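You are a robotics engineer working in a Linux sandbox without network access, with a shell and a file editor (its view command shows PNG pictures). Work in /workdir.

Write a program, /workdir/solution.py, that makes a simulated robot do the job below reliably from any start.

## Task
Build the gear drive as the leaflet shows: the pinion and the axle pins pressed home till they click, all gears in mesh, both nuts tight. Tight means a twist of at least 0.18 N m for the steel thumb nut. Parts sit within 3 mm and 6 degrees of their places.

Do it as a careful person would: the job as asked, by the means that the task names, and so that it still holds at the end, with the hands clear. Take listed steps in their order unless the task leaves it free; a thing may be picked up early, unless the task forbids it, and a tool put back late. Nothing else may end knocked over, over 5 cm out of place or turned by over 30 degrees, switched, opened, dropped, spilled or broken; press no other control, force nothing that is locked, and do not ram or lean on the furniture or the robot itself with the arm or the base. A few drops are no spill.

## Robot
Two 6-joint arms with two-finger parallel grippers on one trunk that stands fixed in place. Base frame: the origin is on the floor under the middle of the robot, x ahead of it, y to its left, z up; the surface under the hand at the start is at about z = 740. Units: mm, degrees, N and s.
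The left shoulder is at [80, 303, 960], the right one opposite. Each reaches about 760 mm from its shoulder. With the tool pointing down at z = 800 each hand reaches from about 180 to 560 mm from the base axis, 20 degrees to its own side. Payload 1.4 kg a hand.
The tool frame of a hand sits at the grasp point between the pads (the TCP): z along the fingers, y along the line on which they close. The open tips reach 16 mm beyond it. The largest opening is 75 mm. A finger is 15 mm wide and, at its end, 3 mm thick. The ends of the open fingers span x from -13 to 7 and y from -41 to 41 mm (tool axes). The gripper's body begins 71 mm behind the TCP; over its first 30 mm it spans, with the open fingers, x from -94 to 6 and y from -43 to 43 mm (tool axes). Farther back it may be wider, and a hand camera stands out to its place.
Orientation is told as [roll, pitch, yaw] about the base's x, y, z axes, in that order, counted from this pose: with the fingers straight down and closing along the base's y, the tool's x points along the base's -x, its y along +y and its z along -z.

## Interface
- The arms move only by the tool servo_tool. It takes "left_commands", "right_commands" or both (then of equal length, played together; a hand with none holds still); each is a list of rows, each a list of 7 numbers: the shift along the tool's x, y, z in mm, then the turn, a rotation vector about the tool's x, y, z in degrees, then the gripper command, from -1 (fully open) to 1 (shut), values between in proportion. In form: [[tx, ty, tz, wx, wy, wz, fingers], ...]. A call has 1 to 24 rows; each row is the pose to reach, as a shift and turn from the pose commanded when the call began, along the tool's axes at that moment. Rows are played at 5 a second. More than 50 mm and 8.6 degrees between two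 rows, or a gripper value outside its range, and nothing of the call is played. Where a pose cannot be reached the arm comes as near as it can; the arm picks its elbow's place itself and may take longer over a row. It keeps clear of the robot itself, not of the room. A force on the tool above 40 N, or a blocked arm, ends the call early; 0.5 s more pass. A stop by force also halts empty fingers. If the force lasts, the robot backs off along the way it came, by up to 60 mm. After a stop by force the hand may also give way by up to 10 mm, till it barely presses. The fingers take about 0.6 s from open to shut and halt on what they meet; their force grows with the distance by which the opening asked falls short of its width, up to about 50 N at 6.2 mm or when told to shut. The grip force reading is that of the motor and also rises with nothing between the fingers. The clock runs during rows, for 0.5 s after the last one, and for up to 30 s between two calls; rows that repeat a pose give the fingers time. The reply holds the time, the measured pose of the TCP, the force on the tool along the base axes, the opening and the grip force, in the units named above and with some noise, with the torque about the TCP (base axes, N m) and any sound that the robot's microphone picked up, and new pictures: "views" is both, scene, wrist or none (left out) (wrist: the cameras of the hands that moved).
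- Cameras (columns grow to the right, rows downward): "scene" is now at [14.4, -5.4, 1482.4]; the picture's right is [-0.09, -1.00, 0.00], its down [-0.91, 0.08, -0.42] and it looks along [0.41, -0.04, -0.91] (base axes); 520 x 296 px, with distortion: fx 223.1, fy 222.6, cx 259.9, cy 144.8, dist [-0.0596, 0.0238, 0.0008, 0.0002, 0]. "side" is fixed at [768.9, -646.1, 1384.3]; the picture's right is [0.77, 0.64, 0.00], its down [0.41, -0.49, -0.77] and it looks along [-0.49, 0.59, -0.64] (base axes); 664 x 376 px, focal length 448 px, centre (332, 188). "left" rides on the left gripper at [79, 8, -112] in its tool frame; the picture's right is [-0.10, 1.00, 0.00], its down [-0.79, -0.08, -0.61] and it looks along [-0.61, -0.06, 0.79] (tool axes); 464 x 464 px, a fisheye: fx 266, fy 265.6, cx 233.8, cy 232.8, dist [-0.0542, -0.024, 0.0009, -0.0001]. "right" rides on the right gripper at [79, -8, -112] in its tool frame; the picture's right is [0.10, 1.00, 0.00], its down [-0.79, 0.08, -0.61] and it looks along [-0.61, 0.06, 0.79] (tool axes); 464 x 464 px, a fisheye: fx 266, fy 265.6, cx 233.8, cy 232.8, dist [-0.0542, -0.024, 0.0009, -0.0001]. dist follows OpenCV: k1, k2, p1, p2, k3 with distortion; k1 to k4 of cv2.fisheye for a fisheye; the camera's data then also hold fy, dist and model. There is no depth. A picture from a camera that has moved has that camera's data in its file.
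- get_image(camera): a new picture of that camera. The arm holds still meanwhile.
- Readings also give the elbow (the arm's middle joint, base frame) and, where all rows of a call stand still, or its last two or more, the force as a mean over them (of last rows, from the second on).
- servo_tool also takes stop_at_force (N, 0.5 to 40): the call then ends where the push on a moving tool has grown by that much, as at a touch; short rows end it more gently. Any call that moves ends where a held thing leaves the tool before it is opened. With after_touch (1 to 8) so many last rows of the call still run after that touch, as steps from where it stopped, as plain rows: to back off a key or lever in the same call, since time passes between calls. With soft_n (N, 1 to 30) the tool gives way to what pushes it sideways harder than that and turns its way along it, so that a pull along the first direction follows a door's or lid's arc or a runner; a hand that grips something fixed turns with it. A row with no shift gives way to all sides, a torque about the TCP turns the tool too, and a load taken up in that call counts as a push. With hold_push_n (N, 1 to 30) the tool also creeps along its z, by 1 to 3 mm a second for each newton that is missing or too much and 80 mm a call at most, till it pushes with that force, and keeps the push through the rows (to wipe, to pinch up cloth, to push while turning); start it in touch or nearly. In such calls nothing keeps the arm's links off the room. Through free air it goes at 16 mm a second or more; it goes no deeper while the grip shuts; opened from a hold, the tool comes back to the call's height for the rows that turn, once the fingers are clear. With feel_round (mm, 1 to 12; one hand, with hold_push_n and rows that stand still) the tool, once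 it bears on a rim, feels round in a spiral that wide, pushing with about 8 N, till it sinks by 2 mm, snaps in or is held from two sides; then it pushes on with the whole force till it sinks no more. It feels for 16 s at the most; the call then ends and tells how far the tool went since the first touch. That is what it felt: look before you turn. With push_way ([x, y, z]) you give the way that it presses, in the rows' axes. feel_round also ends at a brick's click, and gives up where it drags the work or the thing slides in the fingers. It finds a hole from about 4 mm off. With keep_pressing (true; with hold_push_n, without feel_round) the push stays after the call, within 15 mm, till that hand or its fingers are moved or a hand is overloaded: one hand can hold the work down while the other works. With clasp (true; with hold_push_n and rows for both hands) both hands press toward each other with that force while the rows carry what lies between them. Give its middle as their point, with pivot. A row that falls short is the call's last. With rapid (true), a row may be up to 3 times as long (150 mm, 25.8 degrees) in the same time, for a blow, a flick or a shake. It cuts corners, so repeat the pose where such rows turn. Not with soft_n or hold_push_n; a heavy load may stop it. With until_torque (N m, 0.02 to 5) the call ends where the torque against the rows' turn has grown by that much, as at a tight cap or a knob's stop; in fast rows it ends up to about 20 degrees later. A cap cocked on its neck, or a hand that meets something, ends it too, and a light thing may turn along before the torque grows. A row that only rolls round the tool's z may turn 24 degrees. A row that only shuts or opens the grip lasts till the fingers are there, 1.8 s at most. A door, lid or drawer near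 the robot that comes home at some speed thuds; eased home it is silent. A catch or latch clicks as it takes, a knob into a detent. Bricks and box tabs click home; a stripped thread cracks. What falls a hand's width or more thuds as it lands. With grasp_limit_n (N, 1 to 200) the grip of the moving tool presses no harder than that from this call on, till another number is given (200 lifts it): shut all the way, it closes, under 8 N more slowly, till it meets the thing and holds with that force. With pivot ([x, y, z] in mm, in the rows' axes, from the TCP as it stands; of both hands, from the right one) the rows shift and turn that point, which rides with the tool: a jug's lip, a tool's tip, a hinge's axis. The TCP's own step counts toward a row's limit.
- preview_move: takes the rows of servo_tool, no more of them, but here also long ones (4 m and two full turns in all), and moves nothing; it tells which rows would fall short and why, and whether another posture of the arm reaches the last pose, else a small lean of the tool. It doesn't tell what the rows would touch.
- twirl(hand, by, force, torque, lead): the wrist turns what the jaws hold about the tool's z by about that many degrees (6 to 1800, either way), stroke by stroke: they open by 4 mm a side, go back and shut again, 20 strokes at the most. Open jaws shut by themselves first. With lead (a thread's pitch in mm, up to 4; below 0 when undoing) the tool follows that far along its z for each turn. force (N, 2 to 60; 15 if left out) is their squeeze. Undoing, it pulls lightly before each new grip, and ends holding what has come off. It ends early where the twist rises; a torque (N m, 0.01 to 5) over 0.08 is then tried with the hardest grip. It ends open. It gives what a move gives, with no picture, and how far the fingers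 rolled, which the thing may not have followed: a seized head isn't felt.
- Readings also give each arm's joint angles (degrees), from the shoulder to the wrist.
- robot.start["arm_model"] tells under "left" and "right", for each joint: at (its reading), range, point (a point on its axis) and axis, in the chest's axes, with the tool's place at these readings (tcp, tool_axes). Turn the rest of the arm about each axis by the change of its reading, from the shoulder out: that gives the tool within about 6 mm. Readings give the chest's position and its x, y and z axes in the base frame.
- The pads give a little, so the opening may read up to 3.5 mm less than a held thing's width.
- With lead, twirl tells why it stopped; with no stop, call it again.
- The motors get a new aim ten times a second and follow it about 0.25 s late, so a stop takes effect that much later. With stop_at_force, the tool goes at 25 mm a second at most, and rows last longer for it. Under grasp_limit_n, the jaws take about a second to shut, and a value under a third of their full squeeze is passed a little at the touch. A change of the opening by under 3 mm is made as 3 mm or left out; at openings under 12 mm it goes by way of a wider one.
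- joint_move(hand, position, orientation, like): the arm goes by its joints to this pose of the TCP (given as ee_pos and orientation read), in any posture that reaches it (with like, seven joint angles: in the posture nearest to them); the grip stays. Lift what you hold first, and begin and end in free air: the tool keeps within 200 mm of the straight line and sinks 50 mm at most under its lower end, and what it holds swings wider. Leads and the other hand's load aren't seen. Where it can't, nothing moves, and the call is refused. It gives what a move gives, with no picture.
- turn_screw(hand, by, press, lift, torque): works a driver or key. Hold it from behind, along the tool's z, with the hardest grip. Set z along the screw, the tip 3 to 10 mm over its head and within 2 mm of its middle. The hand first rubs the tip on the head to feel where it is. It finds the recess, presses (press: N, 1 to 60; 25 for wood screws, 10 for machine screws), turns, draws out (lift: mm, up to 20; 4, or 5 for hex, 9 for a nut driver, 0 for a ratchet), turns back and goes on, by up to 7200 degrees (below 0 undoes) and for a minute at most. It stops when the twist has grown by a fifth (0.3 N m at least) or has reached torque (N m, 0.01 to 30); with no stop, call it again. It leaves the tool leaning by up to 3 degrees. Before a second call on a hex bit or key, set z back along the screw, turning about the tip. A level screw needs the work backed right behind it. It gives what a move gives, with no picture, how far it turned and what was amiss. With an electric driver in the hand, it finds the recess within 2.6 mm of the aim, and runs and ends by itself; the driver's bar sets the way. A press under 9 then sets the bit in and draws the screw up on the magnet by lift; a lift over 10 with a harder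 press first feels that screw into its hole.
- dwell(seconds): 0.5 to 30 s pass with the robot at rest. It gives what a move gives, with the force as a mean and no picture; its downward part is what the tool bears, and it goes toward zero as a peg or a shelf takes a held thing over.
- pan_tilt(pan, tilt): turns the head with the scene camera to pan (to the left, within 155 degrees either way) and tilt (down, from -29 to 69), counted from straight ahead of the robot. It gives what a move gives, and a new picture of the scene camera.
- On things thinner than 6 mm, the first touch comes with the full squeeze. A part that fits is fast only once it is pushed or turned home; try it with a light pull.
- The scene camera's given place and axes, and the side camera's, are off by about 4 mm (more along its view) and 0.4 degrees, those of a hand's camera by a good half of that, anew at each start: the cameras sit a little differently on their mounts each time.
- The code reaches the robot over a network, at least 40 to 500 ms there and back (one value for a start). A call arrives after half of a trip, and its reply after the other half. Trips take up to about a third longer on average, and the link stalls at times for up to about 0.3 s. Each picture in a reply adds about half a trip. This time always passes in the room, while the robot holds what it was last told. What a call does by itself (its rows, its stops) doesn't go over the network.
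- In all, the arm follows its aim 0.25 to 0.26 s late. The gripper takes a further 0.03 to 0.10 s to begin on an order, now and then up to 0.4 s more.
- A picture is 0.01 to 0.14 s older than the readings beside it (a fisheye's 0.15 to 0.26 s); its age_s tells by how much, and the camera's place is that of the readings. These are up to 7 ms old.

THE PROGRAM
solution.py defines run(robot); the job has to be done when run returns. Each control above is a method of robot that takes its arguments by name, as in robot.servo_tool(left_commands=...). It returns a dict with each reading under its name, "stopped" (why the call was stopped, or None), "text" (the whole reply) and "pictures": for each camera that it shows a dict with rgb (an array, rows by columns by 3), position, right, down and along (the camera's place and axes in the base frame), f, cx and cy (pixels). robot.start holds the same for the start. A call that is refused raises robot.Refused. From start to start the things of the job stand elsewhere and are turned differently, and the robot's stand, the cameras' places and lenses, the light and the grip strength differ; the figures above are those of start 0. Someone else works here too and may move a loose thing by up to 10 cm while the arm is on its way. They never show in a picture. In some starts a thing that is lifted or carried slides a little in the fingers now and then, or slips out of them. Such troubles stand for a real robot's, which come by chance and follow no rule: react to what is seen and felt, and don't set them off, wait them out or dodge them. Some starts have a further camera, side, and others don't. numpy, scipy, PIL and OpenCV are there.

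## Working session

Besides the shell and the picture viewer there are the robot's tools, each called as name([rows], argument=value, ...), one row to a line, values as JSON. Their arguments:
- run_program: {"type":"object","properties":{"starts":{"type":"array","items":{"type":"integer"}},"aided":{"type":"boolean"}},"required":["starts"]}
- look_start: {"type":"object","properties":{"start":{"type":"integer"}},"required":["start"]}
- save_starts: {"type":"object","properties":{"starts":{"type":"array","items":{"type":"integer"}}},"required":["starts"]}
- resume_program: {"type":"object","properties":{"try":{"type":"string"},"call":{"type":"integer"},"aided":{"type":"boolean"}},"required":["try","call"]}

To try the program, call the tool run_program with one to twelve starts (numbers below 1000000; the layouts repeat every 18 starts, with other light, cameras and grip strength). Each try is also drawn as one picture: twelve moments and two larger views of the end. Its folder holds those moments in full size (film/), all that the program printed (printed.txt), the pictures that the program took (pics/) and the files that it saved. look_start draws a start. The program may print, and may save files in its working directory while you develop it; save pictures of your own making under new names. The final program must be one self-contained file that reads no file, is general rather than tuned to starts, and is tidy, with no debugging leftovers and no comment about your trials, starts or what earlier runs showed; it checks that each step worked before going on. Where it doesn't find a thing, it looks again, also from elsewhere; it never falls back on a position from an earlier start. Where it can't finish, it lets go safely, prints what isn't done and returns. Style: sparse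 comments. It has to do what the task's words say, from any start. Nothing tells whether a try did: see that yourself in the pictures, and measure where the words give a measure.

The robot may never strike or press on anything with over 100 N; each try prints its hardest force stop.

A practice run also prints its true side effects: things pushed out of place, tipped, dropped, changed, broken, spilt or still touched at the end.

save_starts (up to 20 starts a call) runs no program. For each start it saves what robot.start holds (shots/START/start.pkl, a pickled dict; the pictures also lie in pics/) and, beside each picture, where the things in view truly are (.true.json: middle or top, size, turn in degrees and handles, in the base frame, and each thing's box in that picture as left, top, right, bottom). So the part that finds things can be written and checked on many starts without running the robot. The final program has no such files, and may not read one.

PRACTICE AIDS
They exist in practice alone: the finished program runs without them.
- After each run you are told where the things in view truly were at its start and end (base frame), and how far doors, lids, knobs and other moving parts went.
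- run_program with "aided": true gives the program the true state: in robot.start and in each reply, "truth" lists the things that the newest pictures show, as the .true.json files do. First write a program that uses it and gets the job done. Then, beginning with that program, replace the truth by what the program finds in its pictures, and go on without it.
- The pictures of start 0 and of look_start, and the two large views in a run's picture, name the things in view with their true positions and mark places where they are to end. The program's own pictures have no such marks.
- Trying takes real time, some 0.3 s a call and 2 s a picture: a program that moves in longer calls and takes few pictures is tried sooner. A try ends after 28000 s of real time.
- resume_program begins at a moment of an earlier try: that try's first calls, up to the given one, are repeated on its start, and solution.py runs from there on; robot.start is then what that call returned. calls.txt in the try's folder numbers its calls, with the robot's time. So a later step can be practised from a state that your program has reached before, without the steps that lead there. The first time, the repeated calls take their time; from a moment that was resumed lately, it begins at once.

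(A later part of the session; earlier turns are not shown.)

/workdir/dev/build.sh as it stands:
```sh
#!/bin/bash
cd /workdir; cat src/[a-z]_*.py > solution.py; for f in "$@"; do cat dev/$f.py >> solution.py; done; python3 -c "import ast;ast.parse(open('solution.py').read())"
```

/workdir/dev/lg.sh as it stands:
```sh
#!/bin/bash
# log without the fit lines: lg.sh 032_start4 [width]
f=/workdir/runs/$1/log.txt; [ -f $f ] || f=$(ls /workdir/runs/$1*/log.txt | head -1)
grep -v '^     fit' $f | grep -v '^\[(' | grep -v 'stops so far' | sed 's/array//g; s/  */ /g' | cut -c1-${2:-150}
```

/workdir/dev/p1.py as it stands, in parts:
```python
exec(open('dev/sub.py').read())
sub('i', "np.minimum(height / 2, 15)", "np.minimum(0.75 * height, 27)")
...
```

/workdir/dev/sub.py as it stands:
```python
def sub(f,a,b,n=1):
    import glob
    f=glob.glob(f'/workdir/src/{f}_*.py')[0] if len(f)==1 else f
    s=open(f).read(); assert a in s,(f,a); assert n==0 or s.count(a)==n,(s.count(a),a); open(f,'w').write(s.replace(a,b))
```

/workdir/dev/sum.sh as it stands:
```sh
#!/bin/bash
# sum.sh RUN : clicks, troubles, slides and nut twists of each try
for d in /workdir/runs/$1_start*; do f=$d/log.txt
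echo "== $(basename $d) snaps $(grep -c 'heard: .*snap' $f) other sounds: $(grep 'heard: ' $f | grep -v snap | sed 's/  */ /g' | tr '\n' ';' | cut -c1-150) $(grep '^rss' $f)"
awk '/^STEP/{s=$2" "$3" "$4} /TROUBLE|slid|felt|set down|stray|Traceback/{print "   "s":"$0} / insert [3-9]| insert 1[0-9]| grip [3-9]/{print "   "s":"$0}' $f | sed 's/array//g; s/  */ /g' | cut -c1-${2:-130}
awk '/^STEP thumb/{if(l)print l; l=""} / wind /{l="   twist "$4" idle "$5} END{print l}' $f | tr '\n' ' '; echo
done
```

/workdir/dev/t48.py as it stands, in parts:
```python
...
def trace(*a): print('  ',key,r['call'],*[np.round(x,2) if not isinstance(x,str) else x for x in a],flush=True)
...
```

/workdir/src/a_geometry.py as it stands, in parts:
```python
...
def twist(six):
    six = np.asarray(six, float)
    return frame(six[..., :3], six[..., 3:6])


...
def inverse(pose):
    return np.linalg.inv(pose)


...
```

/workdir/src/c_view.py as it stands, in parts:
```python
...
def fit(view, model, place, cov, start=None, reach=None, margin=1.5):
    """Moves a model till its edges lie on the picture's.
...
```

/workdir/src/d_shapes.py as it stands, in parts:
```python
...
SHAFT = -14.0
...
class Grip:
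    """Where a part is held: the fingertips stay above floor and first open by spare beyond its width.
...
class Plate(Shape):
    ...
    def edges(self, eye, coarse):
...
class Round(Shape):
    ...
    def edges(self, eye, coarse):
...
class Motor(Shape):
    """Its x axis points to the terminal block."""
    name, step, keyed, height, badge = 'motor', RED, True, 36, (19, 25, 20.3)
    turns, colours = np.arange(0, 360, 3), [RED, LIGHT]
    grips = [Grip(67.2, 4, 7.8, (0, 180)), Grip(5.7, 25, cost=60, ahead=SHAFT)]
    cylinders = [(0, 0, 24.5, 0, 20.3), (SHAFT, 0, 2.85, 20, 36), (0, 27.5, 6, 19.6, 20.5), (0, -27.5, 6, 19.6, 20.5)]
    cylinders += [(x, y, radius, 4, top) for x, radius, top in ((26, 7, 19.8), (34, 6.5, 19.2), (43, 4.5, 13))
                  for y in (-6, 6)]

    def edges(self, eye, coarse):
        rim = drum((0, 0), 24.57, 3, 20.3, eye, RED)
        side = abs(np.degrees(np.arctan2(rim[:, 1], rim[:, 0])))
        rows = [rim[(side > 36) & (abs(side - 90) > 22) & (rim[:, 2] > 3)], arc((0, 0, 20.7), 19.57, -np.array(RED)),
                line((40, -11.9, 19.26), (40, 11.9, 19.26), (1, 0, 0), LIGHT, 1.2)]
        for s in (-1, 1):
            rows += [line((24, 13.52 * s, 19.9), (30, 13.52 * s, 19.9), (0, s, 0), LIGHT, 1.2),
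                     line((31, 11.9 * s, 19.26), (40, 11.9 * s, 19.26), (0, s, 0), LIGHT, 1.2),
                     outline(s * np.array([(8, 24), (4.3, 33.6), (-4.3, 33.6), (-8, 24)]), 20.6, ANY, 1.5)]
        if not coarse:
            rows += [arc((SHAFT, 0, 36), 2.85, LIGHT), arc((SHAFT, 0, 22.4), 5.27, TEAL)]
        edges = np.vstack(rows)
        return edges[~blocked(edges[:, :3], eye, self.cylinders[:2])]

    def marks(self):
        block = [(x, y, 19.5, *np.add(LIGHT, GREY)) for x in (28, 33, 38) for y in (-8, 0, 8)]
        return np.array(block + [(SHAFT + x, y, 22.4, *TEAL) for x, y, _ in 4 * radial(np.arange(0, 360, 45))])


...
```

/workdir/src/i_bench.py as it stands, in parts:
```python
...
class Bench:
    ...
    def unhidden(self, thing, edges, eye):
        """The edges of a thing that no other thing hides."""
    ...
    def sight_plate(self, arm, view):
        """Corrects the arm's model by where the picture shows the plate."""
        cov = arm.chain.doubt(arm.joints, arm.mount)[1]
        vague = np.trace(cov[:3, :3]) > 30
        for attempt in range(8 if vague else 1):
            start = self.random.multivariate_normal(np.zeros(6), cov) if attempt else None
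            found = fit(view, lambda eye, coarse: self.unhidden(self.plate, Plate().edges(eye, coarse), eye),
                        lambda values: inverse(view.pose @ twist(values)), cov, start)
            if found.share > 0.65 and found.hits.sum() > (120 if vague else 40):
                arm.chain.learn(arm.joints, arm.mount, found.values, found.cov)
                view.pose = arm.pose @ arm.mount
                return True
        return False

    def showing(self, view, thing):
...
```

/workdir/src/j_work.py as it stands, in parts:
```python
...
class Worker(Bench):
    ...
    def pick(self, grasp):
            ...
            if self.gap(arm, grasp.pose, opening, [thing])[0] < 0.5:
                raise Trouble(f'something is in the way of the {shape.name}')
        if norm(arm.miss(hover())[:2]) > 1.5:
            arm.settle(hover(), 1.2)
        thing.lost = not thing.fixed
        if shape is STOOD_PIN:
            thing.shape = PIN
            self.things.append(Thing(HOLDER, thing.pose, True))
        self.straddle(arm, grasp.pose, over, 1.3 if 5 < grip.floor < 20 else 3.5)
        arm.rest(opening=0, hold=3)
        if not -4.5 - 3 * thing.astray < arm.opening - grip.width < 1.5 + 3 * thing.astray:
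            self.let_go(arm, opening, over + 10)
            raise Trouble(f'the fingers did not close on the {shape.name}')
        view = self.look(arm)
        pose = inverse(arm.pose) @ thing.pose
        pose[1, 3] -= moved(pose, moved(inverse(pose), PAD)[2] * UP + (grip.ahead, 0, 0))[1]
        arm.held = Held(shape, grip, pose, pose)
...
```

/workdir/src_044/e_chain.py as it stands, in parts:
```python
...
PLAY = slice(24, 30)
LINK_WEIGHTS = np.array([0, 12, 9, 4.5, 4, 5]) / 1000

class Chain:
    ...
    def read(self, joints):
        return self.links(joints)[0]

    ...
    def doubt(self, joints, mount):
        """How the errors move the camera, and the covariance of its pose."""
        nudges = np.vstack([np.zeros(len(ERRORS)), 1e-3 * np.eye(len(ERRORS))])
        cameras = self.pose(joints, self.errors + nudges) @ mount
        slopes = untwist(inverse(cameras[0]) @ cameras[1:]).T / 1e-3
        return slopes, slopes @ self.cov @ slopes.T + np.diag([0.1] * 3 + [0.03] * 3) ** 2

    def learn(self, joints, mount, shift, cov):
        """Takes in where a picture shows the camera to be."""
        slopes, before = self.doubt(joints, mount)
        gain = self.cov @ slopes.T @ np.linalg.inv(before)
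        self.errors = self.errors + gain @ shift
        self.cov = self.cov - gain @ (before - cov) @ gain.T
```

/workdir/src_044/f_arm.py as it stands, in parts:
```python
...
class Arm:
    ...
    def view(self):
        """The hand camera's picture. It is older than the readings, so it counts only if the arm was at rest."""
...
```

View /workdir/v/a.png

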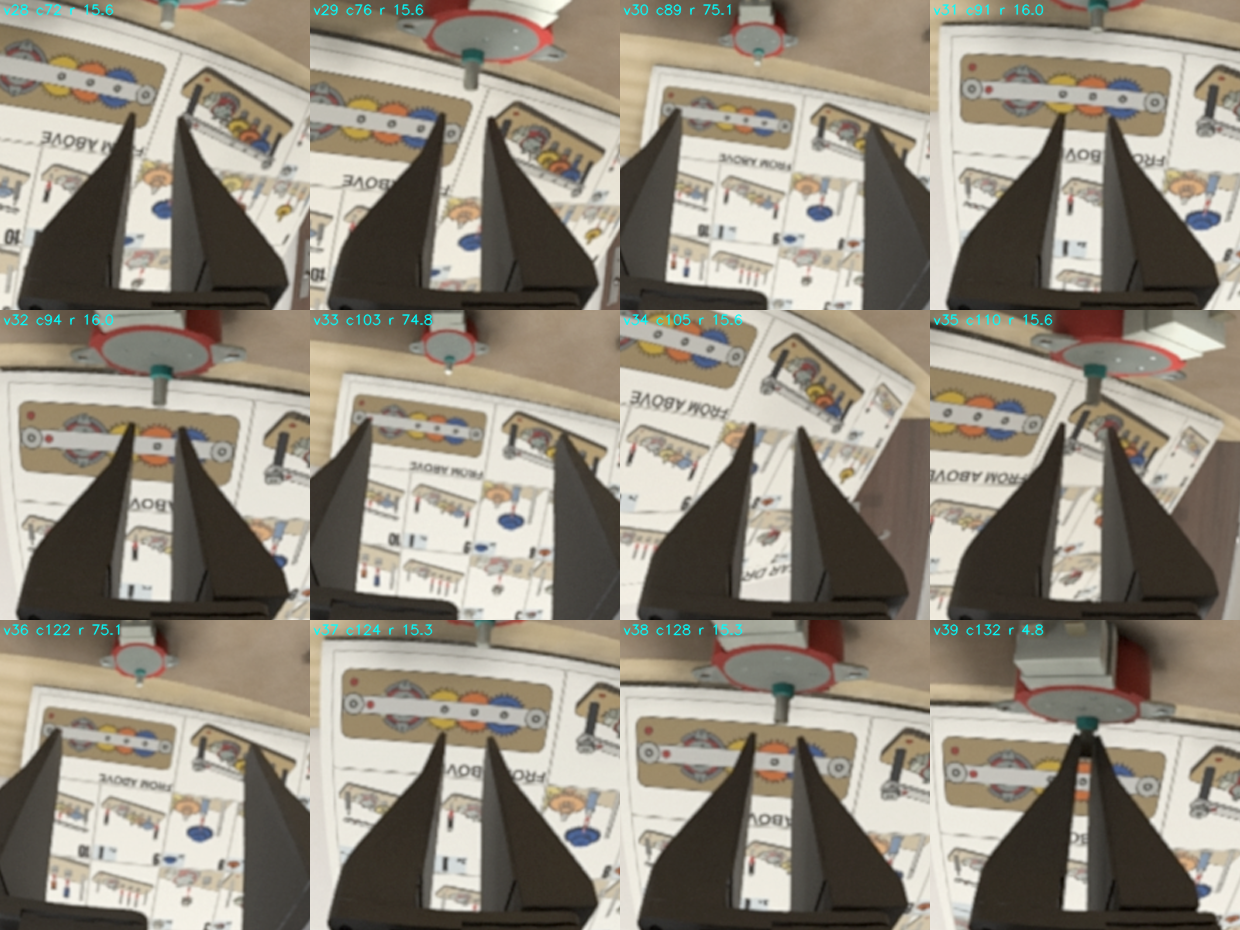

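```bash
cd /workdir; cat > /tmp/e6.py <<'EOF'
exec(open('dev/sub.py').read())
sub('d', "Grip(5.7, 25, cost=60, ahead=SHAFT)", "Grip(5.7, 26.5, cost=60, ahead=SHAFT)")
sub('j', "1.3 if 5 < grip.floor < 20 else 3.5)", "1.3 if 5 < grip.floor < 20 or grip.ahead else 3.5)")
sub('e', """LINK_WEIGHTS =""", """WIDE_PLAY = np.diag([0] * 24 + [0.7] * 6) ** 2
LINK_WEIGHTS =""")
sub('i', '''        """Corrects the arm's model by where the picture shows the plate."""
        cov = arm.chain.doubt(arm.joints, arm.mount)[1]
        vague = np.trace(cov[:3, :3]) > 30
        for attempt in range(8 if vague else 1):
            start = self.random.multivariate_normal(np.zeros(6), cov) if attempt else None
            found = fit(view, lambda eye, coarse: self.unhidden(self.plate, Plate().edges(eye, coarse), eye),
                        lambda values: inverse(view.pose @ twist(values)), cov, start)
            if found.share > 0.65 and found.hits.sum() > (120 if vague else 40):
                arm.chain.learn(arm.joints, arm.mount, found.values, found.cov)
                view.pose = arm.pose @ arm.mount
                return True
        return False
''', '''        """Corrects the arm's model by where the picture shows the plate, if need be allowing for wide play."""
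        usual = arm.chain.cov
        vague = np.trace(arm.chain.doubt(arm.joints, arm.mount)[1][:3, :3]) > 30
        searches = [(0, 0.65, 120)] * 8 if vague else [(0, 0.65, 40), (WIDE_PLAY, 0.7, 70)]
        for attempt, (play, share, hits) in enumerate(searches):
            arm.chain.cov = usual + play
            cov = arm.chain.doubt(arm.joints, arm.mount)[1]
            start = self.random.multivariate_normal(np.zeros(6), cov) if attempt and vague else None
            found = fit(view, lambda eye, coarse: self.unhidden(self.plate, Plate().edges(eye, coarse), eye),
                        lambda values: inverse(view.pose @ twist(values)), cov, start)
            if found.share > share and found.hits.sum() > hits:
                trace('WIDE', found.values) if attempt and not vague else None
                arm.chain.learn(arm.joints, arm.mount, found.values, found.cov)
                view.pose = arm.pose @ arm.mount
                return True
        arm.chain.cov = usual
        return False
''')
EOF
python3 /tmp/e6.py; sed -i 's/TROUBLE|slid/WIDE|TROUBLE|slid/' dev/sum.sh; dev/build.sh wrap x17; dev/lg.sh 046_start126 | sed -n '/STEP the pinion/,/STEP axle pin 1/p'; dev/lg.sh 046_start128 | grep -B6 -A3 'TROUBLE'; dev/lg.sh 046_start129 | grep -B6 -A3 'TROUBLE.*nut'
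```

```text
STEP the pinion 207.9 84
 [84] plan True 9.81 right 30 0
 [93] grip 0 [-3.56 3.6 0.78] [-0. -1.36 0.18]
 [98] grip 1 [ 2.35 -2.22 -7.48] [0.91 2.14 8.45]
 [98] TROUBLE the fingers do not get down round a part
 [102] plan True 9.81 right 150 0
 [108] grip 0 [-1.74 1.52 1.11] [ 0.04 -1.03 0.68]
 [112] grip 1 [ 1.58 -0.94 -0.76] [0.14 0.05 0.58]
 [123] insert 0 [-0.14 -1.12] -6.88 0.29 [ 0.51 -0.83 4.37]
 [125] heard: snap
 [129] inspect [ 0.38 0.12 -0.18] 31.64 0.79
 [131] inspect [0.24 0.28 0.24] 0.02 0.89
STEP axle pin 1 307.7 131
 [208] inspect [0.49 0.48 1.16] 0.0 0.63
STEP the yellow spacer 551.1 208
 [208] plan True 33.76 left 210 0
 [218] grip 0 [-0.2 -0.3 -0.86] [0. 0.23 0.67]
 [222] heard: thud
 [222] stopped in row 6 (left hand): the held thing left the tool; the commanded pose is now the measured one
 [223] TROUBLE the left arm was stopped: stopped in row 6 (left hand): the held thing left the tool; the commanded pose is now the measured one
 [228] plan True 45.1 left 75 25
 [235] grip 0 [ 0.09 0.39 -0.28] [ 0.02 -0.4 0.66]
 [247] insert 0 [0.26 1.22] -8.65 0.19 [-0.13 -0.33 0.67]
--
 [685] turned 152.31 False 0.06 None
 [690] grip 0 [1.21 1.88 1.04] [ 0.46 -0.88 0.35]
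 [690] stroke 3 83.12 83.77 0.76 [1.21 1.88 1.04]
 [693] turned 152.31 False 0.05 None
 [698] grip 0 [-0.54 1.62 2.28] [ 0.28 -1.16 0.29]
 [703] grip 1 [ 3.39 -3.35 -9.05] [-1.58 1.66 -0.21]
 [703] TROUBLE <run_path>.Trouble: the fingers do not get down round a part
 [706] sweep right 0 193.85 41.54
 [711] grip 0 [ 1.26 -2.03 -3.06] [0.16 0.57 0.25]
 [715] grip 1 [ 0.3 1.67 -0.16] [0.11 0.13 0.79]
 [679] stroke 12 79.61 80.48 0.68 [-0.9 -0.16 0.31]
 [682] turned 152.31 False 0.05 None
 [686] stroke 13 79.08 79.86 0.7 [-1.4 0.85 -0.1 ]
 [689] turned 152.31 False 0.07 None
 [693] stroke 14 78.56 79.37 0.63 [-0.4 0.98 0.56]
 [696] stopped in row 12 (left hand): the held thing left the tool; the commanded pose is now the measured one
 [697] TROUBLE <run_path>.Trouble: the fingers are not round the nut
 [701] sweep left 0 152.31 0.0
 [706] grip 0 [-0.05 -1. -1.04] [-0.25 0.55 0.67]
 [706] stroke 0 78.11 78.23 0.82 [-0.05 -1. -1.04]
```

run_program(starts=[141,147,142,145,138,140,143,144])

```text
start 141: the program ran to its end; ended at 2168 s after 909 calls; force stops 0; side effects: none; picture: runs/047_start141/film.png
truly, at the start (base frame, mm): red gear motor middle [543.0, -270.0, 767.0], turned 80.0 degrees; yellow spacer middle [224.0, 173.0, 755.0], turned -6.0 degrees; yellow gear middle [517.0, 322.0, 765.0], turned 37.0 degrees; orange spacer middle [367.0, 231.0, 759.0], turned -14.0 degrees; orange gear middle [564.0, -14.0, 761.0], turned 154.0 degrees; blue spacer middle [254.0, 312.0, 763.0], turned 123.0 degrees; blue gear middle [533.0, 79.0, 757.0], turned 131.0 degrees; black sleeve middle [473.0, -63.0, 779.0], turned -162.0 degrees; black sleeve middle [399.0, 212.0, 779.0], turned 172.0 degrees; bridge bar middle [270.0, -10.0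, 764.0], turned -90.0 degrees; white pinion middle [321.0, -177.0, 758.0], turned -168.0 degrees; axle pin middle [390.0, -210.0, 783.0], turned -90.0 degrees; axle pin middle [390.0, -260.0, 783.0], turned -90.0 degrees; axle pin middle [390.0, -310.0, 783.0], turned -90.0 degrees; steel thumb nut middle [318.0, 49.0, 755.0], turned -89.0 degrees; steel thumb nut middle [283.0, -368.0, 755.0], turned 143.0 degrees
truly, at the end (base frame, mm): red gear motor middle [390.0, -72.0, 779.0], turned -91.0 degrees; yellow spacer middle [390.0, -10.0, 781.0], turned -91.0 degrees; yellow gear middle [390.0, -10.0, 803.0], turned 114.0 degrees; orange spacer middle [390.0, 27.0, 785.0], turned -74.0 degrees; orange gear middle [390.0, 27.0, 807.0], turned 122.0 degrees; blue spacer middle [390.0, 63.0, 789.0], turned 92.0 degrees; blue gear middle [390.0, 63.0, 811.0], turned -17.0 degrees; black sleeve middle [389.0, -124.0, 790.0], turned -105.0 degrees; black sleeve middle [390.0, 104.0, 790.0], turned 180.0 degrees; bridge bar middle [389.0, -10.0, 823.0], turned -91.0 degrees; white pinion middle [390.0, -46.0, 796.0], turned 101.0 degrees; axle pin middle [390.0, -10.0, 795.0], turned -90.0 degrees; axle pin middle [390.0, 27.0, 795.0], turned -96.0 degrees; axle pin middle [390.0, 63.0, 795.0], turned -61.0 degrees; steel thumb nut middle [389.0, -124.0, 832.0], turned -101.0 degrees; steel thumb nut middle [391.0, 104.0, 833.0], turned 2.0 degrees

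start 147: the program ran to its end; ended at 2619 s after 1020 calls; force stops 0; side effects: none; picture: runs/047_start147/film.png
truly, at the start (base frame, mm): red gear motor middle [619.0, -431.0, 767.0], turned -56.0 degrees; yellow spacer middle [356.0, 250.0, 755.0], turned -34.0 degrees; yellow gear middle [355.0, 321.0, 765.0], turned -132.0 degrees; orange spacer middle [524.0, 133.0, 759.0], turned 123.0 degrees; orange gear middle [499.0, 310.0, 761.0], turned -148.0 degrees; blue spacer middle [539.0, -52.0, 763.0], turned 151.0 degrees; blue gear middle [607.0, -2.0, 757.0], turned 88.0 degrees; black sleeve middle [582.0, -64.0, 779.0], turned -27.0 degrees; black sleeve middle [280.0, 38.0, 779.0], turned -122.0 degrees; bridge bar middle [320.0, -60.0, 764.0], turned -90.0 degrees; white pinion middle [621.0, -204.0, 758.0], turned 145.0 degrees; axle pin middle [440.0, -260.0, 783.0], turned -90.0 degrees; axle pin middle [440.0, -310.0, 783.0], turned -90.0 degrees; axle pin middle [440.0, -360.0, 783.0], turned -90.0 degrees; steel thumb nut middle [528.0, -218.0, 755.0], turned -66.0 degrees; steel thumb nut middle [486.0, -355.0, 755.0], turned 25.0 degrees
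truly, at the end (base frame, mm): red gear motor middle [441.0, -121.0, 779.0], turned -90.0 degrees; yellow spacer middle [440.0, -60.0, 781.0], turned -170.0 degrees; yellow gear middle [440.0, -60.0, 803.0], turned 115.0 degrees; orange spacer middle [440.0, -24.0, 785.0], turned 147.0 degrees; orange gear middle [440.0, -24.0, 807.0], turned 109.0 degrees; blue spacer middle [440.0, 13.0, 789.0], turned 155.0 degrees; blue gear middle [440.0, 13.0, 811.0], turned 54.0 degrees; black sleeve middle [440.0, -174.0, 790.0], turned 6.0 degrees; black sleeve middle [440.0, 53.0, 790.0], turned -42.0 degrees; bridge bar middle [440.0, -60.0, 823.0], turned -90.0 degrees; white pinion middle [441.0, -96.0, 796.0], turned -148.0 degrees; axle pin middle [440.0, -60.0, 795.0], turned -125.0 degrees; axle pin middle [440.0, 13.0, 796.0], turned -126.0 degrees; axle pin middle [440.0, -23.0, 796.0], turned -116.0 degrees; steel thumb nut middle [440.0, -174.0, 832.0], turned -153.0 degrees; steel thumb nut middle [440.0, 54.0, 833.0], turned -122.0 degrees

start 142: the program ran to its end; ended at 2369 s after 947 calls; force stops 0; side effects: none; picture: runs/047_start142/film.png
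truly, at the start (base frame, mm): red gear motor middle [461.0, -461.0, 767.0], turned -90.0 degrees; yellow spacer middle [594.0, 53.0, 755.0], turned -7.0 degrees; yellow gear middle [546.0, 306.0, 765.0], turned 60.0 degrees; orange spacer middle [393.0, 273.0, 759.0], turned 55.0 degrees; orange gear middle [694.0, 219.0, 761.0], turned 104.0 degrees; blue spacer middle [451.0, 239.0, 763.0], turned 113.0 degrees; blue gear middle [647.0, 135.0, 757.0], turned 159.0 degrees; black sleeve middle [326.0, 22.0, 779.0], turned 94.0 degrees; black sleeve middle [418.0, -139.0, 779.0], turned -12.0 degrees; bridge bar middle [370.0, -60.0, 764.0], turned -90.0 degrees; white pinion middle [516.0, -225.0, 758.0], turned 172.0 degrees; axle pin middle [490.0, -260.0, 783.0], turned -90.0 degrees; axle pin middle [490.0, -310.0, 783.0], turned -90.0 degrees; axle pin middle [490.0, -360.0, 783.0], turned -90.0 degrees; steel thumb nut middle [362.0, -427.0, 755.0], turned 31.0 degrees; steel thumb nut middle [582.0, -475.0, 755.0], turned 113.0 degrees
truly, at the end (base frame, mm): red gear motor middle [489.0, -122.0, 779.0], turned -90.0 degrees; yellow gear middle [490.0, -60.0, 803.0], turned 67.0 degrees; orange spacer middle [490.0, -23.0, 785.0], turned 111.0 degrees; orange gear middle [490.0, -23.0, 807.0], turned 110.0 degrees; blue spacer middle [490.0, 13.0, 789.0], turned 172.0 degrees; blue gear middle [491.0, 13.0, 811.0], turned 97.0 degrees; black sleeve middle [491.0, 53.0, 790.0], turned -148.0 degrees; black sleeve middle [489.0, -175.0, 790.0], turned -154.0 degrees; bridge bar middle [490.0, -61.0, 823.0], turned -90.0 degrees; white pinion middle [489.0, -96.0, 796.0], turned 177.0 degrees; axle pin middle [490.0, -23.0, 795.0], turned -35.0 degrees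; axle pin middle [490.0, 13.0, 795.0], turned -166.0 degrees; axle pin middle [490.0, -60.0, 795.0], turned -100.0 degrees; steel thumb nut middle [491.0, 54.0, 832.0], turned 44.0 degrees; steel thumb nut middle [489.0, -174.0, 832.0], turned 97.0 degrees

start 145: the program ran to its end; ended at 2421 s after 1032 calls; force stops 0; side effects: none; picture: runs/047_start145/film.png
truly, at the start (base frame, mm): red gear motor middle [647.0, -79.0, 767.0], turned -163.0 degrees; yellow spacer middle [566.0, 335.0, 755.0], turned 145.0 degrees; yellow gear middle [525.0, 278.0, 765.0], turned -90.0 degrees; orange spacer middle [328.0, 133.0, 759.0], turned 78.0 degrees; orange gear middle [374.0, 362.0, 761.0], turned 59.0 degrees; blue spacer middle [399.0, 263.0, 763.0], turned 95.0 degrees; blue gear middle [618.0, 284.0, 757.0], turned -5.0 degrees; black sleeve middle [598.0, 73.0, 779.0], turned 131.0 degrees; black sleeve middle [467.0, 276.0, 779.0], turned -106.0 degrees; bridge bar middle [370.0, -10.0, 764.0], turned -90.0 degrees; white pinion middle [489.0, -354.0, 758.0], turned -33.0 degrees; axle pin middle [490.0, -210.0, 783.0], turned -90.0 degrees; axle pin middle [490.0, -260.0, 783.0], turned -90.0 degrees; axle pin middle [490.0, -310.0, 783.0], turned -90.0 degrees; steel thumb nut middle [645.0, -226.0, 755.0], turned 63.0 degrees; steel thumb nut middle [420.0, -339.0, 755.0], turned -21.0 degrees
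truly, at the end (base frame, mm): red gear motor middle [490.0, -73.0, 779.0], turned -90.0 degrees; yellow spacer middle [490.0, -10.0, 781.0], turned -173.0 degrees; yellow gear middle [490.0, -10.0, 803.0], turned -122.0 degrees; orange spacer middle [490.0, 27.0, 785.0], turned 114.0 degrees; orange gear middle [490.0, 27.0, 807.0], turned -149.0 degrees; blue spacer middle [490.0, 63.0, 789.0], turned 157.0 degrees; blue gear middle [490.0, 63.0, 811.0], turned -52.0 degrees; black sleeve middle [490.0, -124.0, 790.0], turned 136.0 degrees; black sleeve middle [489.0, 104.0, 790.0], turned -77.0 degrees; bridge bar middle [490.0, -11.0, 823.0], turned -89.0 degrees; white pinion middle [490.0, -47.0, 796.0], turned -50.0 degrees; axle pin middle [490.0, 63.0, 796.0], turned -67.0 degrees; axle pin middle [490.0, 27.0, 795.0], turned -55.0 degrees; axle pin middle [490.0, -10.0, 795.0], turned -104.0 degrees; steel thumb nut middle [491.0, -124.0, 832.0], turned 46.0 degrees; steel thumb nut middle [490.0, 104.0, 832.0], turned -98.0 degrees

start 138: the program ran to its end; ended at 2185 s after 929 calls; force stops 0; side effects: none; picture: runs/047_start138/film.png
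truly, at the start (base frame, mm): red gear motor middle [620.0, -145.0, 767.0], turned 28.0 degrees; yellow spacer middle [645.0, 54.0, 755.0], turned -93.0 degrees; yellow gear middle [606.0, 143.0, 765.0], turned 23.0 degrees; orange spacer middle [404.0, -8.0, 759.0], turned 129.0 degrees; orange gear middle [441.0, 326.0, 761.0], turned 35.0 degrees; blue spacer middle [693.0, -21.0, 763.0], turned -37.0 degrees; blue gear middle [572.0, 308.0, 757.0], turned -21.0 degrees; black sleeve middle [517.0, 101.0, 779.0], turned -75.0 degrees; black sleeve middle [412.0, 40.0, 779.0], turned -109.0 degrees; bridge bar middle [370.0, -60.0, 764.0], turned -90.0 degrees; white pinion middle [337.0, -377.0, 758.0], turned -131.0 degrees; axle pin middle [490.0, -260.0, 783.0], turned -90.0 degrees; axle pin middle [490.0, -310.0, 783.0], turned -90.0 degrees; axle pin middle [490.0, -360.0, 783.0], turned -90.0 degrees; steel thumb nut middle [340.0, -254.0, 755.0], turned -122.0 degrees; steel thumb nut middle [459.0, -264.0, 755.0], turned -96.0 degrees
truly, at the end (base frame, mm): red gear motor middle [489.0, -121.0, 779.0], turned -90.0 degrees; yellow spacer middle [490.0, -60.0, 781.0], turned 19.0 degrees; yellow gear middle [490.0, -60.0, 803.0], turned 10.0 degrees; orange gear middle [490.0, -23.0, 807.0], turned 51.0 degrees; blue spacer middle [490.0, 13.0, 789.0], turned 17.0 degrees; blue gear middle [490.0, 13.0, 811.0], turned -47.0 degrees; black sleeve middle [490.0, -174.0, 790.0], turned -138.0 degrees; black sleeve middle [491.0, 54.0, 790.0], turned 100.0 degrees; bridge bar middle [490.0, -61.0, 823.0], turned -90.0 degrees; white pinion middle [490.0, -96.0, 796.0], turned -97.0 degrees; axle pin middle [491.0, 13.0, 795.0], turned -31.0 degrees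; axle pin middle [490.0, -23.0, 795.0], turned 114.0 degrees; axle pin middle [490.0, -60.0, 795.0], turned -105.0 degrees; steel thumb nut middle [491.0, 54.0, 832.0], turned 105.0 degrees; steel thumb nut middle [490.0, -174.0, 832.0], turned -39.0 degrees

start 140: the program ran to its end; ended at 2247 s after 884 calls; force stops 0; side effects: none; picture: runs/047_start140/film.png
truly, at the start (base frame, mm): red gear motor middle [578.0, -220.0, 767.0], turned 51.0 degrees; yellow spacer middle [495.0, 141.0, 755.0], turned -159.0 degrees; yellow gear middle [391.0, 294.0, 765.0], turned -53.0 degrees; orange spacer middle [529.0, 223.0, 759.0], turned -73.0 degrees; orange gear middle [576.0, -50.0, 761.0], turned 41.0 degrees; blue spacer middle [365.0, -3.0, 763.0], turned -111.0 degrees; blue gear middle [389.0, 186.0, 757.0], turned -6.0 degrees; black sleeve middle [551.0, 132.0, 779.0], turned -99.0 degrees; black sleeve middle [397.0, 101.0, 779.0], turned 9.0 degrees; bridge bar middle [320.0, -60.0, 764.0], turned -90.0 degrees; white pinion middle [398.0, -262.0, 758.0], turned 144.0 degrees; axle pin middle [440.0, -260.0, 783.0], turned -90.0 degrees; axle pin middle [440.0, -310.0, 783.0], turned -90.0 degrees; axle pin middle [440.0, -360.0, 783.0], turned -90.0 degrees; steel thumb nut middle [627.0, -341.0, 755.0], turned -93.0 degrees; steel thumb nut middle [327.0, -380.0, 755.0], turned 19.0 degrees
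truly, at the end (base frame, mm): red gear motor middle [440.0, -122.0, 779.0], turned -90.0 degrees; yellow spacer middle [440.0, -60.0, 781.0], turned -47.0 degrees; yellow gear middle [440.0, -60.0, 803.0], turned -140.0 degrees; orange spacer middle [440.0, -23.0, 785.0], turned -100.0 degrees; orange gear middle [440.0, -23.0, 807.0], turned 14.0 degrees; blue spacer middle [440.0, 13.0, 789.0], turned -105.0 degrees; blue gear middle [440.0, 13.0, 811.0], turned -77.0 degrees; black sleeve middle [440.0, -175.0, 790.0], turned -69.0 degrees; black sleeve middle [441.0, 53.0, 790.0], turned 59.0 degrees; bridge bar middle [439.0, -60.0, 823.0], turned -90.0 degrees; white pinion middle [440.0, -97.0, 796.0], turned 119.0 degrees; axle pin middle [440.0, -60.0, 795.0], turned -109.0 degrees; axle pin middle [440.0, -23.0, 795.0], turned 27.0 degrees; axle pin middle [440.0, 13.0, 795.0], turned 124.0 degrees; steel thumb nut middle [440.0, -174.0, 832.0], turned -105.0 degrees; steel thumb nut middle [441.0, 54.0, 832.0], turned 20.0 degrees

start 143: the program ran to its end; ended at 2295 s after 954 calls; force stops 0; side effects: none; picture: runs/047_start143/film.png
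truly, at the start (base frame, mm): red gear motor middle [461.0, -461.0, 767.0], turned -66.0 degrees; yellow spacer middle [234.0, 211.0, 755.0], turned -7.0 degrees; yellow gear middle [312.0, 321.0, 765.0], turned -78.0 degrees; orange spacer middle [550.0, 142.0, 759.0], turned -159.0 degrees; orange gear middle [397.0, 164.0, 761.0], turned 89.0 degrees; blue spacer middle [397.0, 272.0, 763.0], turned 62.0 degrees; blue gear middle [550.0, 264.0, 757.0], turned -154.0 degrees; black sleeve middle [502.0, 106.0, 779.0], turned -123.0 degrees; black sleeve middle [505.0, 159.0, 779.0], turned 34.0 degrees; bridge bar middle [270.0, -60.0, 764.0], turned -90.0 degrees; white pinion middle [581.0, -352.0, 758.0], turned 118.0 degrees; axle pin middle [390.0, -260.0, 783.0], turned -90.0 degrees; axle pin middle [390.0, -310.0, 783.0], turned -90.0 degrees; axle pin middle [390.0, -360.0, 783.0], turned -90.0 degrees; steel thumb nut middle [462.0, -224.0, 755.0], turned 12.0 degrees; steel thumb nut middle [564.0, -278.0, 755.0], turned -73.0 degrees
truly, at the end (base frame, mm): red gear motor middle [390.0, -122.0, 779.0], turned -91.0 degrees; yellow spacer middle [391.0, -60.0, 781.0], turned 128.0 degrees; yellow gear middle [390.0, -60.0, 803.0], turned -178.0 degrees; orange spacer middle [391.0, -23.0, 785.0], turned 116.0 degrees; orange gear middle [390.0, -23.0, 807.0], turned 81.0 degrees; blue spacer middle [390.0, 13.0, 789.0], turned 30.0 degrees; blue gear middle [390.0, 13.0, 811.0], turned -4.0 degrees; black sleeve middle [390.0, -175.0, 790.0], turned 45.0 degrees; black sleeve middle [391.0, 53.0, 790.0], turned 39.0 degrees; bridge bar middle [390.0, -61.0, 823.0], turned -90.0 degrees; white pinion middle [390.0, -97.0, 796.0], turned -122.0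 degrees; axle pin middle [390.0, -60.0, 795.0], turned -76.0 degrees; axle pin middle [390.0, 13.0, 795.0], turned -50.0 degrees; axle pin middle [390.0, -24.0, 795.0], turned -15.0 degrees; steel thumb nut middle [390.0, 53.0, 832.0], turned 4.0 degrees; steel thumb nut middle [390.0, -175.0, 832.0], turned -19.0 degrees

start 144: the program ran to its end; ended at 2015 s after 854 calls; force stops 0; side effects: none; picture: runs/047_start144/film.png
truly, at the start (base frame, mm): red gear motor middle [278.0, -335.0, 767.0], turned -74.0 degrees; yellow spacer middle [171.0, 101.0, 755.0], turned -55.0 degrees; yellow gear middle [451.0, 53.0, 765.0], turned -70.0 degrees; orange spacer middle [543.0, -79.0, 759.0], turned -168.0 degrees; orange gear middle [292.0, 261.0, 761.0], turned -123.0 degrees; blue spacer middle [252.0, 40.0, 763.0], turned 8.0 degrees; blue gear middle [444.0, -84.0, 757.0], turned 132.0 degrees; black sleeve middle [480.0, 185.0, 779.0], turned 30.0 degrees; black sleeve middle [258.0, 123.0, 779.0], turned 178.0 degrees; bridge bar middle [220.0, -110.0, 764.0], turned -90.0 degrees; white pinion middle [494.0, -274.0, 758.0], turned -71.0 degrees; axle pin middle [340.0, -310.0, 783.0], turned -90.0 degrees; axle pin middle [340.0, -360.0, 783.0], turned -90.0 degrees; axle pin middle [340.0, -410.0, 783.0], turned -90.0 degrees; steel thumb nut middle [406.0, -423.0, 755.0], turned 0.0 degrees; steel thumb nut middle [240.0, -448.0, 755.0], turned 70.0 degrees
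truly, at the end (base frame, mm): red gear motor middle [340.0, -171.0, 779.0], turned -90.0 degrees; yellow gear middle [340.0, -109.0, 803.0], turned -63.0 degrees; orange spacer middle [340.0, -73.0, 785.0], turned 173.0 degrees; orange gear middle [340.0, -73.0, 807.0], turned -31.0 degrees; blue spacer middle [340.0, -37.0, 789.0], turned 68.0 degrees; blue gear middle [340.0, -37.0, 811.0], turned -111.0 degrees; black sleeve middle [339.0, -225.0, 790.0], turned 45.0 degrees; black sleeve middle [340.0, 4.0, 790.0], turned -56.0 degrees; bridge bar middle [340.0, -110.0, 823.0], turned -90.0 degrees; white pinion middle [340.0, -146.0, 796.0], turned -11.0 degrees; axle pin middle [340.0, -110.0, 795.0], turned -76.0 degrees; axle pin middle [340.0, -37.0, 795.0], turned -15.0 degrees; axle pin middle [340.0, -73.0, 795.0], turned -15.0 degrees; steel thumb nut middle [341.0, 4.0, 832.0], turned 60.0 degrees; steel thumb nut middle [339.0, -224.0, 832.0], turned 147.0 degrees; long plywood base middle [340.0, -110.0, 796.0], turned -90.0 degrees
```

```bash
cd /workdir; dev/sum.sh 047; for s in 141 147 142 145 138 140 143 144; do echo "== $s"; dev/lg.sh 047_start$s | grep -A30 'STEP extra' | grep 'inspect\|TURN\|TROUBLE\|STEP' | tr '\n' ' '; echo; done
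```

```text
== 047_start138 snaps 4 other sounds:  rss 283
 the motor 150.2: [74] set down 0.0 [210. 99. 0.] 32.9
 axle pin 3: [201] slid [ 0.54 0.49 -4.87 0.65 -0.63 0. ] 0.84 9.59 0.64
 the yellow spacer: [229] slid [ 0.13 0.07 5.32 0.74 -0.76 -0. ] 1.25 43.7 0.71
 the yellow spacer: [229] set down 0.0 [175. -99. 0.] 46.6
 the blue spacer: [291] TROUBLE something is in the way of the blue spacer
 the blue spacer: [310] set down 0.0 [-175. -66. 0.] 54.07
 the blue gear: [406] WIDE [ 0.46 -0.11 -0.15 -0.09 0.11 -0.13]
 thumb nut 2: [726] slid [ 0.01 -0.07 -0. 2.26 0.62 0. ] 35.8 48.57 0.76
 thumb nut 2: [733] slid [ 0.16 -0.25 0.85 2.2 0.6 0.01] 41.03 55.51 0.78
   twist 0.4 idle 0.07    twist 0.42 idle 0.05 
== 047_start140 snaps 4 other sounds:  rss 293
 the motor 164.1: [74] slid [-0.26 0.2 -2.16 0.55 3.03 0.13] 120.74 207.42 0.79
 the motor 164.1: [74] set down 0.0 [ 210. -132. 0.] 19.21
 axle pin 1: [146] slid [ 0.82 1.98 -6.94 2.52 -0.67 -0.01] 0.78 14.59 0.84
 the blue gear: [360] WIDE [ 0.69 -0.21 -0.77 0.05 -0.21 -0.06]
   twist 0.41 idle 0.04    twist 0.39 idle 0.05 
== 047_start141 snaps 4 other sounds:  rss 482
 : [17] WIDE [-3.31 3.31 5.66 0.11 -0.52 -0.37]
 : [22] WIDE [-0.02 -4.88 -2.3 0.67 0.66 0.5 ]
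 : [28] WIDE [-3.41 -1.14 -2.71 1.37 -0.29 0.21]
 the yellow gear: [267] WIDE [-1.41 0.43 0.47 -0.06 -0.61 -0.07]
 the orange gear: [298] TROUBLE the orange gear is not where it was
 the orange gear: [303] TROUBLE the orange gear is not where it was
 the orange gear: [312] WIDE [-2.8 -0.62 -1.71 0.53 -0.13 -0.13]
 the orange gear: [324] WIDE [-1.42 -1.48 -2.71 1.37 -0.53 0.03]
 the orange gear: [326] WIDE [-4.15 0.86 -1.12 -0. 0.11 -0.03]
 the blue gear: [371] WIDE [ 3.34 -5.3 4.77 -0.32 1.26 0.92]
 the blue gear: [390] felt 3.42 [ 1. -1.66 0.22 -0.06 -0.21 -82.54]
 sleeve 1 982.6: [421] WIDE [-1. -1.63 -2.49 1.43 -0.53 0.07]
 sleeve 1 982.6: [423] WIDE [-3.74 0.44 -0.22 -0.04 -0.01 -0.16]
 sleeve 1 982.6: [442] stray 0.64 (([102.91, -91.8 , 7.85]), ([-1. , 0.01, -0. ]))
 sleeve 1 982.6: [458] set down 0.0 [-175. -66. 0.] 51.96
   twist 0.38 idle 0.04    twist 0.42 idle 0.05 
== 047_start142 snaps 4 other sounds:  rss 484
 axle pin 2: [151] slid [-15.12 -8.93 -3.84 -8.96 15.31 0.16] 4.65 22.53 0.77
 axle pin 2: [157] slid [-9.46 -5.19 0.02 -4.85 8.49 -0.17] 5.91 21.95 0.64
 axle pin 2: [158] TROUBLE the right arm does not reach there
 axle pin 2: [162] set down 0.0 [175. -66. 0.] 19.7
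 axle pin 3: [209] TROUBLE the axle pin is not where it was
 axle pin 3: [228] TROUBLE the axle pin is not where it was
 axle pin 3: [276] stray 0.59 (([184.59, -54.35, 4. ]), ([-0.52, -0.85, 0.01]))
 axle pin 3: [290] set down 0.0 [-175. -33. 0.] 48.06
 the blue gear: [457] WIDE [ 2.26 -0.96 3.19 -0.26 0.92 0.28]
 the blue gear: [468] TROUBLE the fingers do not get down round a part
 the blue gear: [499] WIDE [-0.24 -1.02 -0.5 0.1 -0.03 -0.04]
 thumb nut 1: [602] slid [ 0.4 0.06 -1.95 0.16 0.58 -0. ] 41.3 58.29 0.71
 thumb nut 1: [661] TROUBLE <run_path>.Trouble: the fingers do not get down round a part
   twist 0.39 idle 0.05    twist 0.39 idle 0.05 
== 047_start143 snaps 4 other sounds:  [308] heard: thud; [435] heard: thud; rss 420
 the motor 153.0: [72] set down 0.0 [210. -99. 0.] 1.0
 the yellow gear: [309] TROUBLE the left arm was stopped: stopped in row 11 (left hand): the held thing left the tool; the command
 sleeve 2 1002.0: [436] TROUBLE the right arm was stopped: stopped in row 15 (right hand): the held thing left the tool; the comma
 sleeve 2 1002.0: [476] stray 0.62 (([76.47, 90.61, 7.88]), ([-0.76, 0.65, -0. ]))
 sleeve 2 1002.0: [479] WIDE [-0.14 -2.87 -0.06 0.54 0.51 0.68]
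 sleeve 2 1002.0: [495] grip 3 [0.48 1.76 1.19] [ 1.15 -1.86 0.55]
 sleeve 2 1002.0: [500] set down 90.0 [210. -66. 7.7] 1.62
 sleeve 2 1002.0: [543] stray 0.64 (([161.18, -92.49, 8.35]), ([ 0.85, 0.52, -0.01]))
 sleeve 2 1002.0: [554] set down 0.0 [175. -33. 0.] 56.34
   twist 0.42 idle 0.03    twist 0.37 idle 0.04 
== 047_start144 snaps 4 other sounds:  rss 259
 sleeve 2 866.5: [380] felt -3.82 [-4.89 -1.02 0.04 0.06 0.22 -0. ]
 sleeve 2 866.5: [386] felt 3.07 [ 3.77 0.78 -0.07 0.03 -0.2 -0. ]
   twist 0.47 idle 0.04    twist 0.39 idle 0.05 
== 047_start145 snaps 4 other sounds:  [337] heard: thud; [353] heard: thud; [471] heard: thud; rss 407
 the motor 175.0: [86] set down 0.0 [210. -99. 0.] 47.17
 axle pin 2: [178] WIDE [ 2.46 -0.74 -0.06 -0.09 0.38 -0.31]
 axle pin 2: [183] WIDE [-0.43 -0.14 0.52 -0.13 -0.41 0.09]
 axle pin 3: [212] WIDE [ 0.39 -0.87 -0.91 -0.06 0.16 -0.12]
 axle pin 3: [220] TROUBLE the right arm was stopped: stopped in row 7 (right hand): the held thing left the tool; the commanded p
 the yellow spacer: [294] WIDE [-1.69 -0.6 -0.73 0.11 -0.16 0.01]
 the orange spacer: [296] WIDE [ 0.92 0.23 -0.92 0.1 0.29 -0.2 ]
 the blue spacer: [338] TROUBLE the left arm was stopped: stopped in row 8 (left hand): the held thing left the tool; the commande
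 the blue spacer: [354] TROUBLE the left arm was stopped: stopped in row 13 (left hand): the held thing left the tool; the command
 the blue spacer: [392] stray 0.87 (([-152.84, 16.22, 6.95]), ([-0.41, -0.91, 0. ]))
 the blue spacer: [403] set down 6.27 [-175. -66. 0.76] 34.0
 the orange gear: [472] TROUBLE the left arm was stopped: stopped in row 7 (left hand): the held thing left the tool; the commande
 thumb nut 2: [842] grip 3 [-2.23 0.69 1.7 ] [ 0.33 -0.78 0.48]
   twist 0.39 idle 0.05    twist 0.38 idle 0.05 
== 047_start147 snaps 4 other sounds:  rss 293
 the motor 245.0: [109] set down 0.0 [210. -99. 0.] 24.83
 the pinion 382.1: [148] WIDE [-5.91 -9.63 5.28 -0.57 -0.97 -1.57]
 the pinion 382.1: [148] TROUBLE the pinion is not where it was
 the orange spacer: [288] TROUBLE the orange spacer is not where it was
 the blue gear: [410] TROUBLE the blue gear is not where it was
 the blue gear: [415] TROUBLE the blue gear is not where it was
 the blue gear: [428] TROUBLE the fingers do not get down round a part
 the blue gear: [446] TROUBLE the right arm was stopped: stopped in row 4 (right hand): the held thing left the tool; the commande
 the blue gear: [453] TROUBLE the blue gear is not where it was
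 the blue gear: [474] TROUBLE the fingers do not get down round a part
 the blue gear: [481] TROUBLE the blue gear is not where it was
 the blue gear: [507] set down 0.0 [-210. -33. 0.] 53.98
 the blue gear: [572] WIDE [ 0.06 0.15 1.59 -0.24 -0.2 0.04]
 sleeve 2 1578.1: [611] WIDE [-0.91 0.07 2.24 0.34 -0.72 -0.07]
   twist 0.36 idle 0.03    twist 0.38 idle 0.04 
== 141
STEP extra 2089.9 874 TURN -7  [889] inspect [ 0.46 0.03 -1.22] -5.65 0.75 STEP true 2128.2 891  [893] inspect [ 0.78 -0.06 -0.24] -4.4 0.83  [906] inspect [ 0.07 0.35 -0.45] -0.45 0.78 
== 147
STEP extra 2536.0 986 TURN -7  [1000] inspect [0.24 0.25 0.04] -6.47 0.84 STEP true 2573.8 1002  [1004] inspect [ 0.73 -0.16 3.27] -6.11 0.86  [1018] inspect [-0.16 0.57 0.13] 0.22 0.73 
== 142
STEP extra 2288.9 912 TURN 7  [926] inspect [-0.03 -0.64 -0. ] 6.7 0.81 STEP true 2327.5 929  [931] inspect [ 0.05 -0.85 1.06] 6.61 0.97  [944] inspect [ 0.35 -0.53 -0.41] 0.01 0.82 
== 145
STEP extra 2336.1 995 TURN 7  [1012] inspect [-0.34 -0.16 -1.07] 6.4 0.94 STEP true 2377.9 1014  [1016] inspect [-0.06 -0.79 1.77] 6.05 0.92  [1030] inspect [0.45 0.15 0.69] 0.55 0.86 
== 138
STEP extra 2078.1 884 TURN -7  [899] inspect [ 0.2 0.41 -1.1 ] -5.89 0.84 STEP true 2117.2 901  [903] inspect [ 0.65 -0.48 1.64] -6.22 0.89  [927] inspect [-0.18 -0.5 0.13] -1.14 0.73 
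== 140
STEP extra 2143.2 843 TURN -7  [859] inspect [ 0.38 0.33 -1.03] -5.93 0.79 STEP true 2188.1 861  [863] inspect [ 0.52 -0.48 1.9 ] -6.16 0.95  [881] inspect [ 0.38 0.27 -0.92] 0.86 0.73 
== 143
STEP extra 2214.8 919 TURN 7  [933] inspect [ 0.06 -0.33 0.18] 6.79 0.77 STEP true 2251.7 936  [938] inspect [-0.25 -0.37 0.19] 6.16 0.83  [952] inspect [ 0.44 -0.22 -0.12] -0.61 0.83 
== 144
STEP extra 1930.0 817 TURN -7  [833] inspect [ 0.21 0.28 -0.92] 1.08 0.73 STEP true 1972.0 835  [837] inspect [ 0.71 -0.09 2.84] -6.52 0.84  [852] inspect [-0.17 0.38 -0.13] 0.14 0.82 
```

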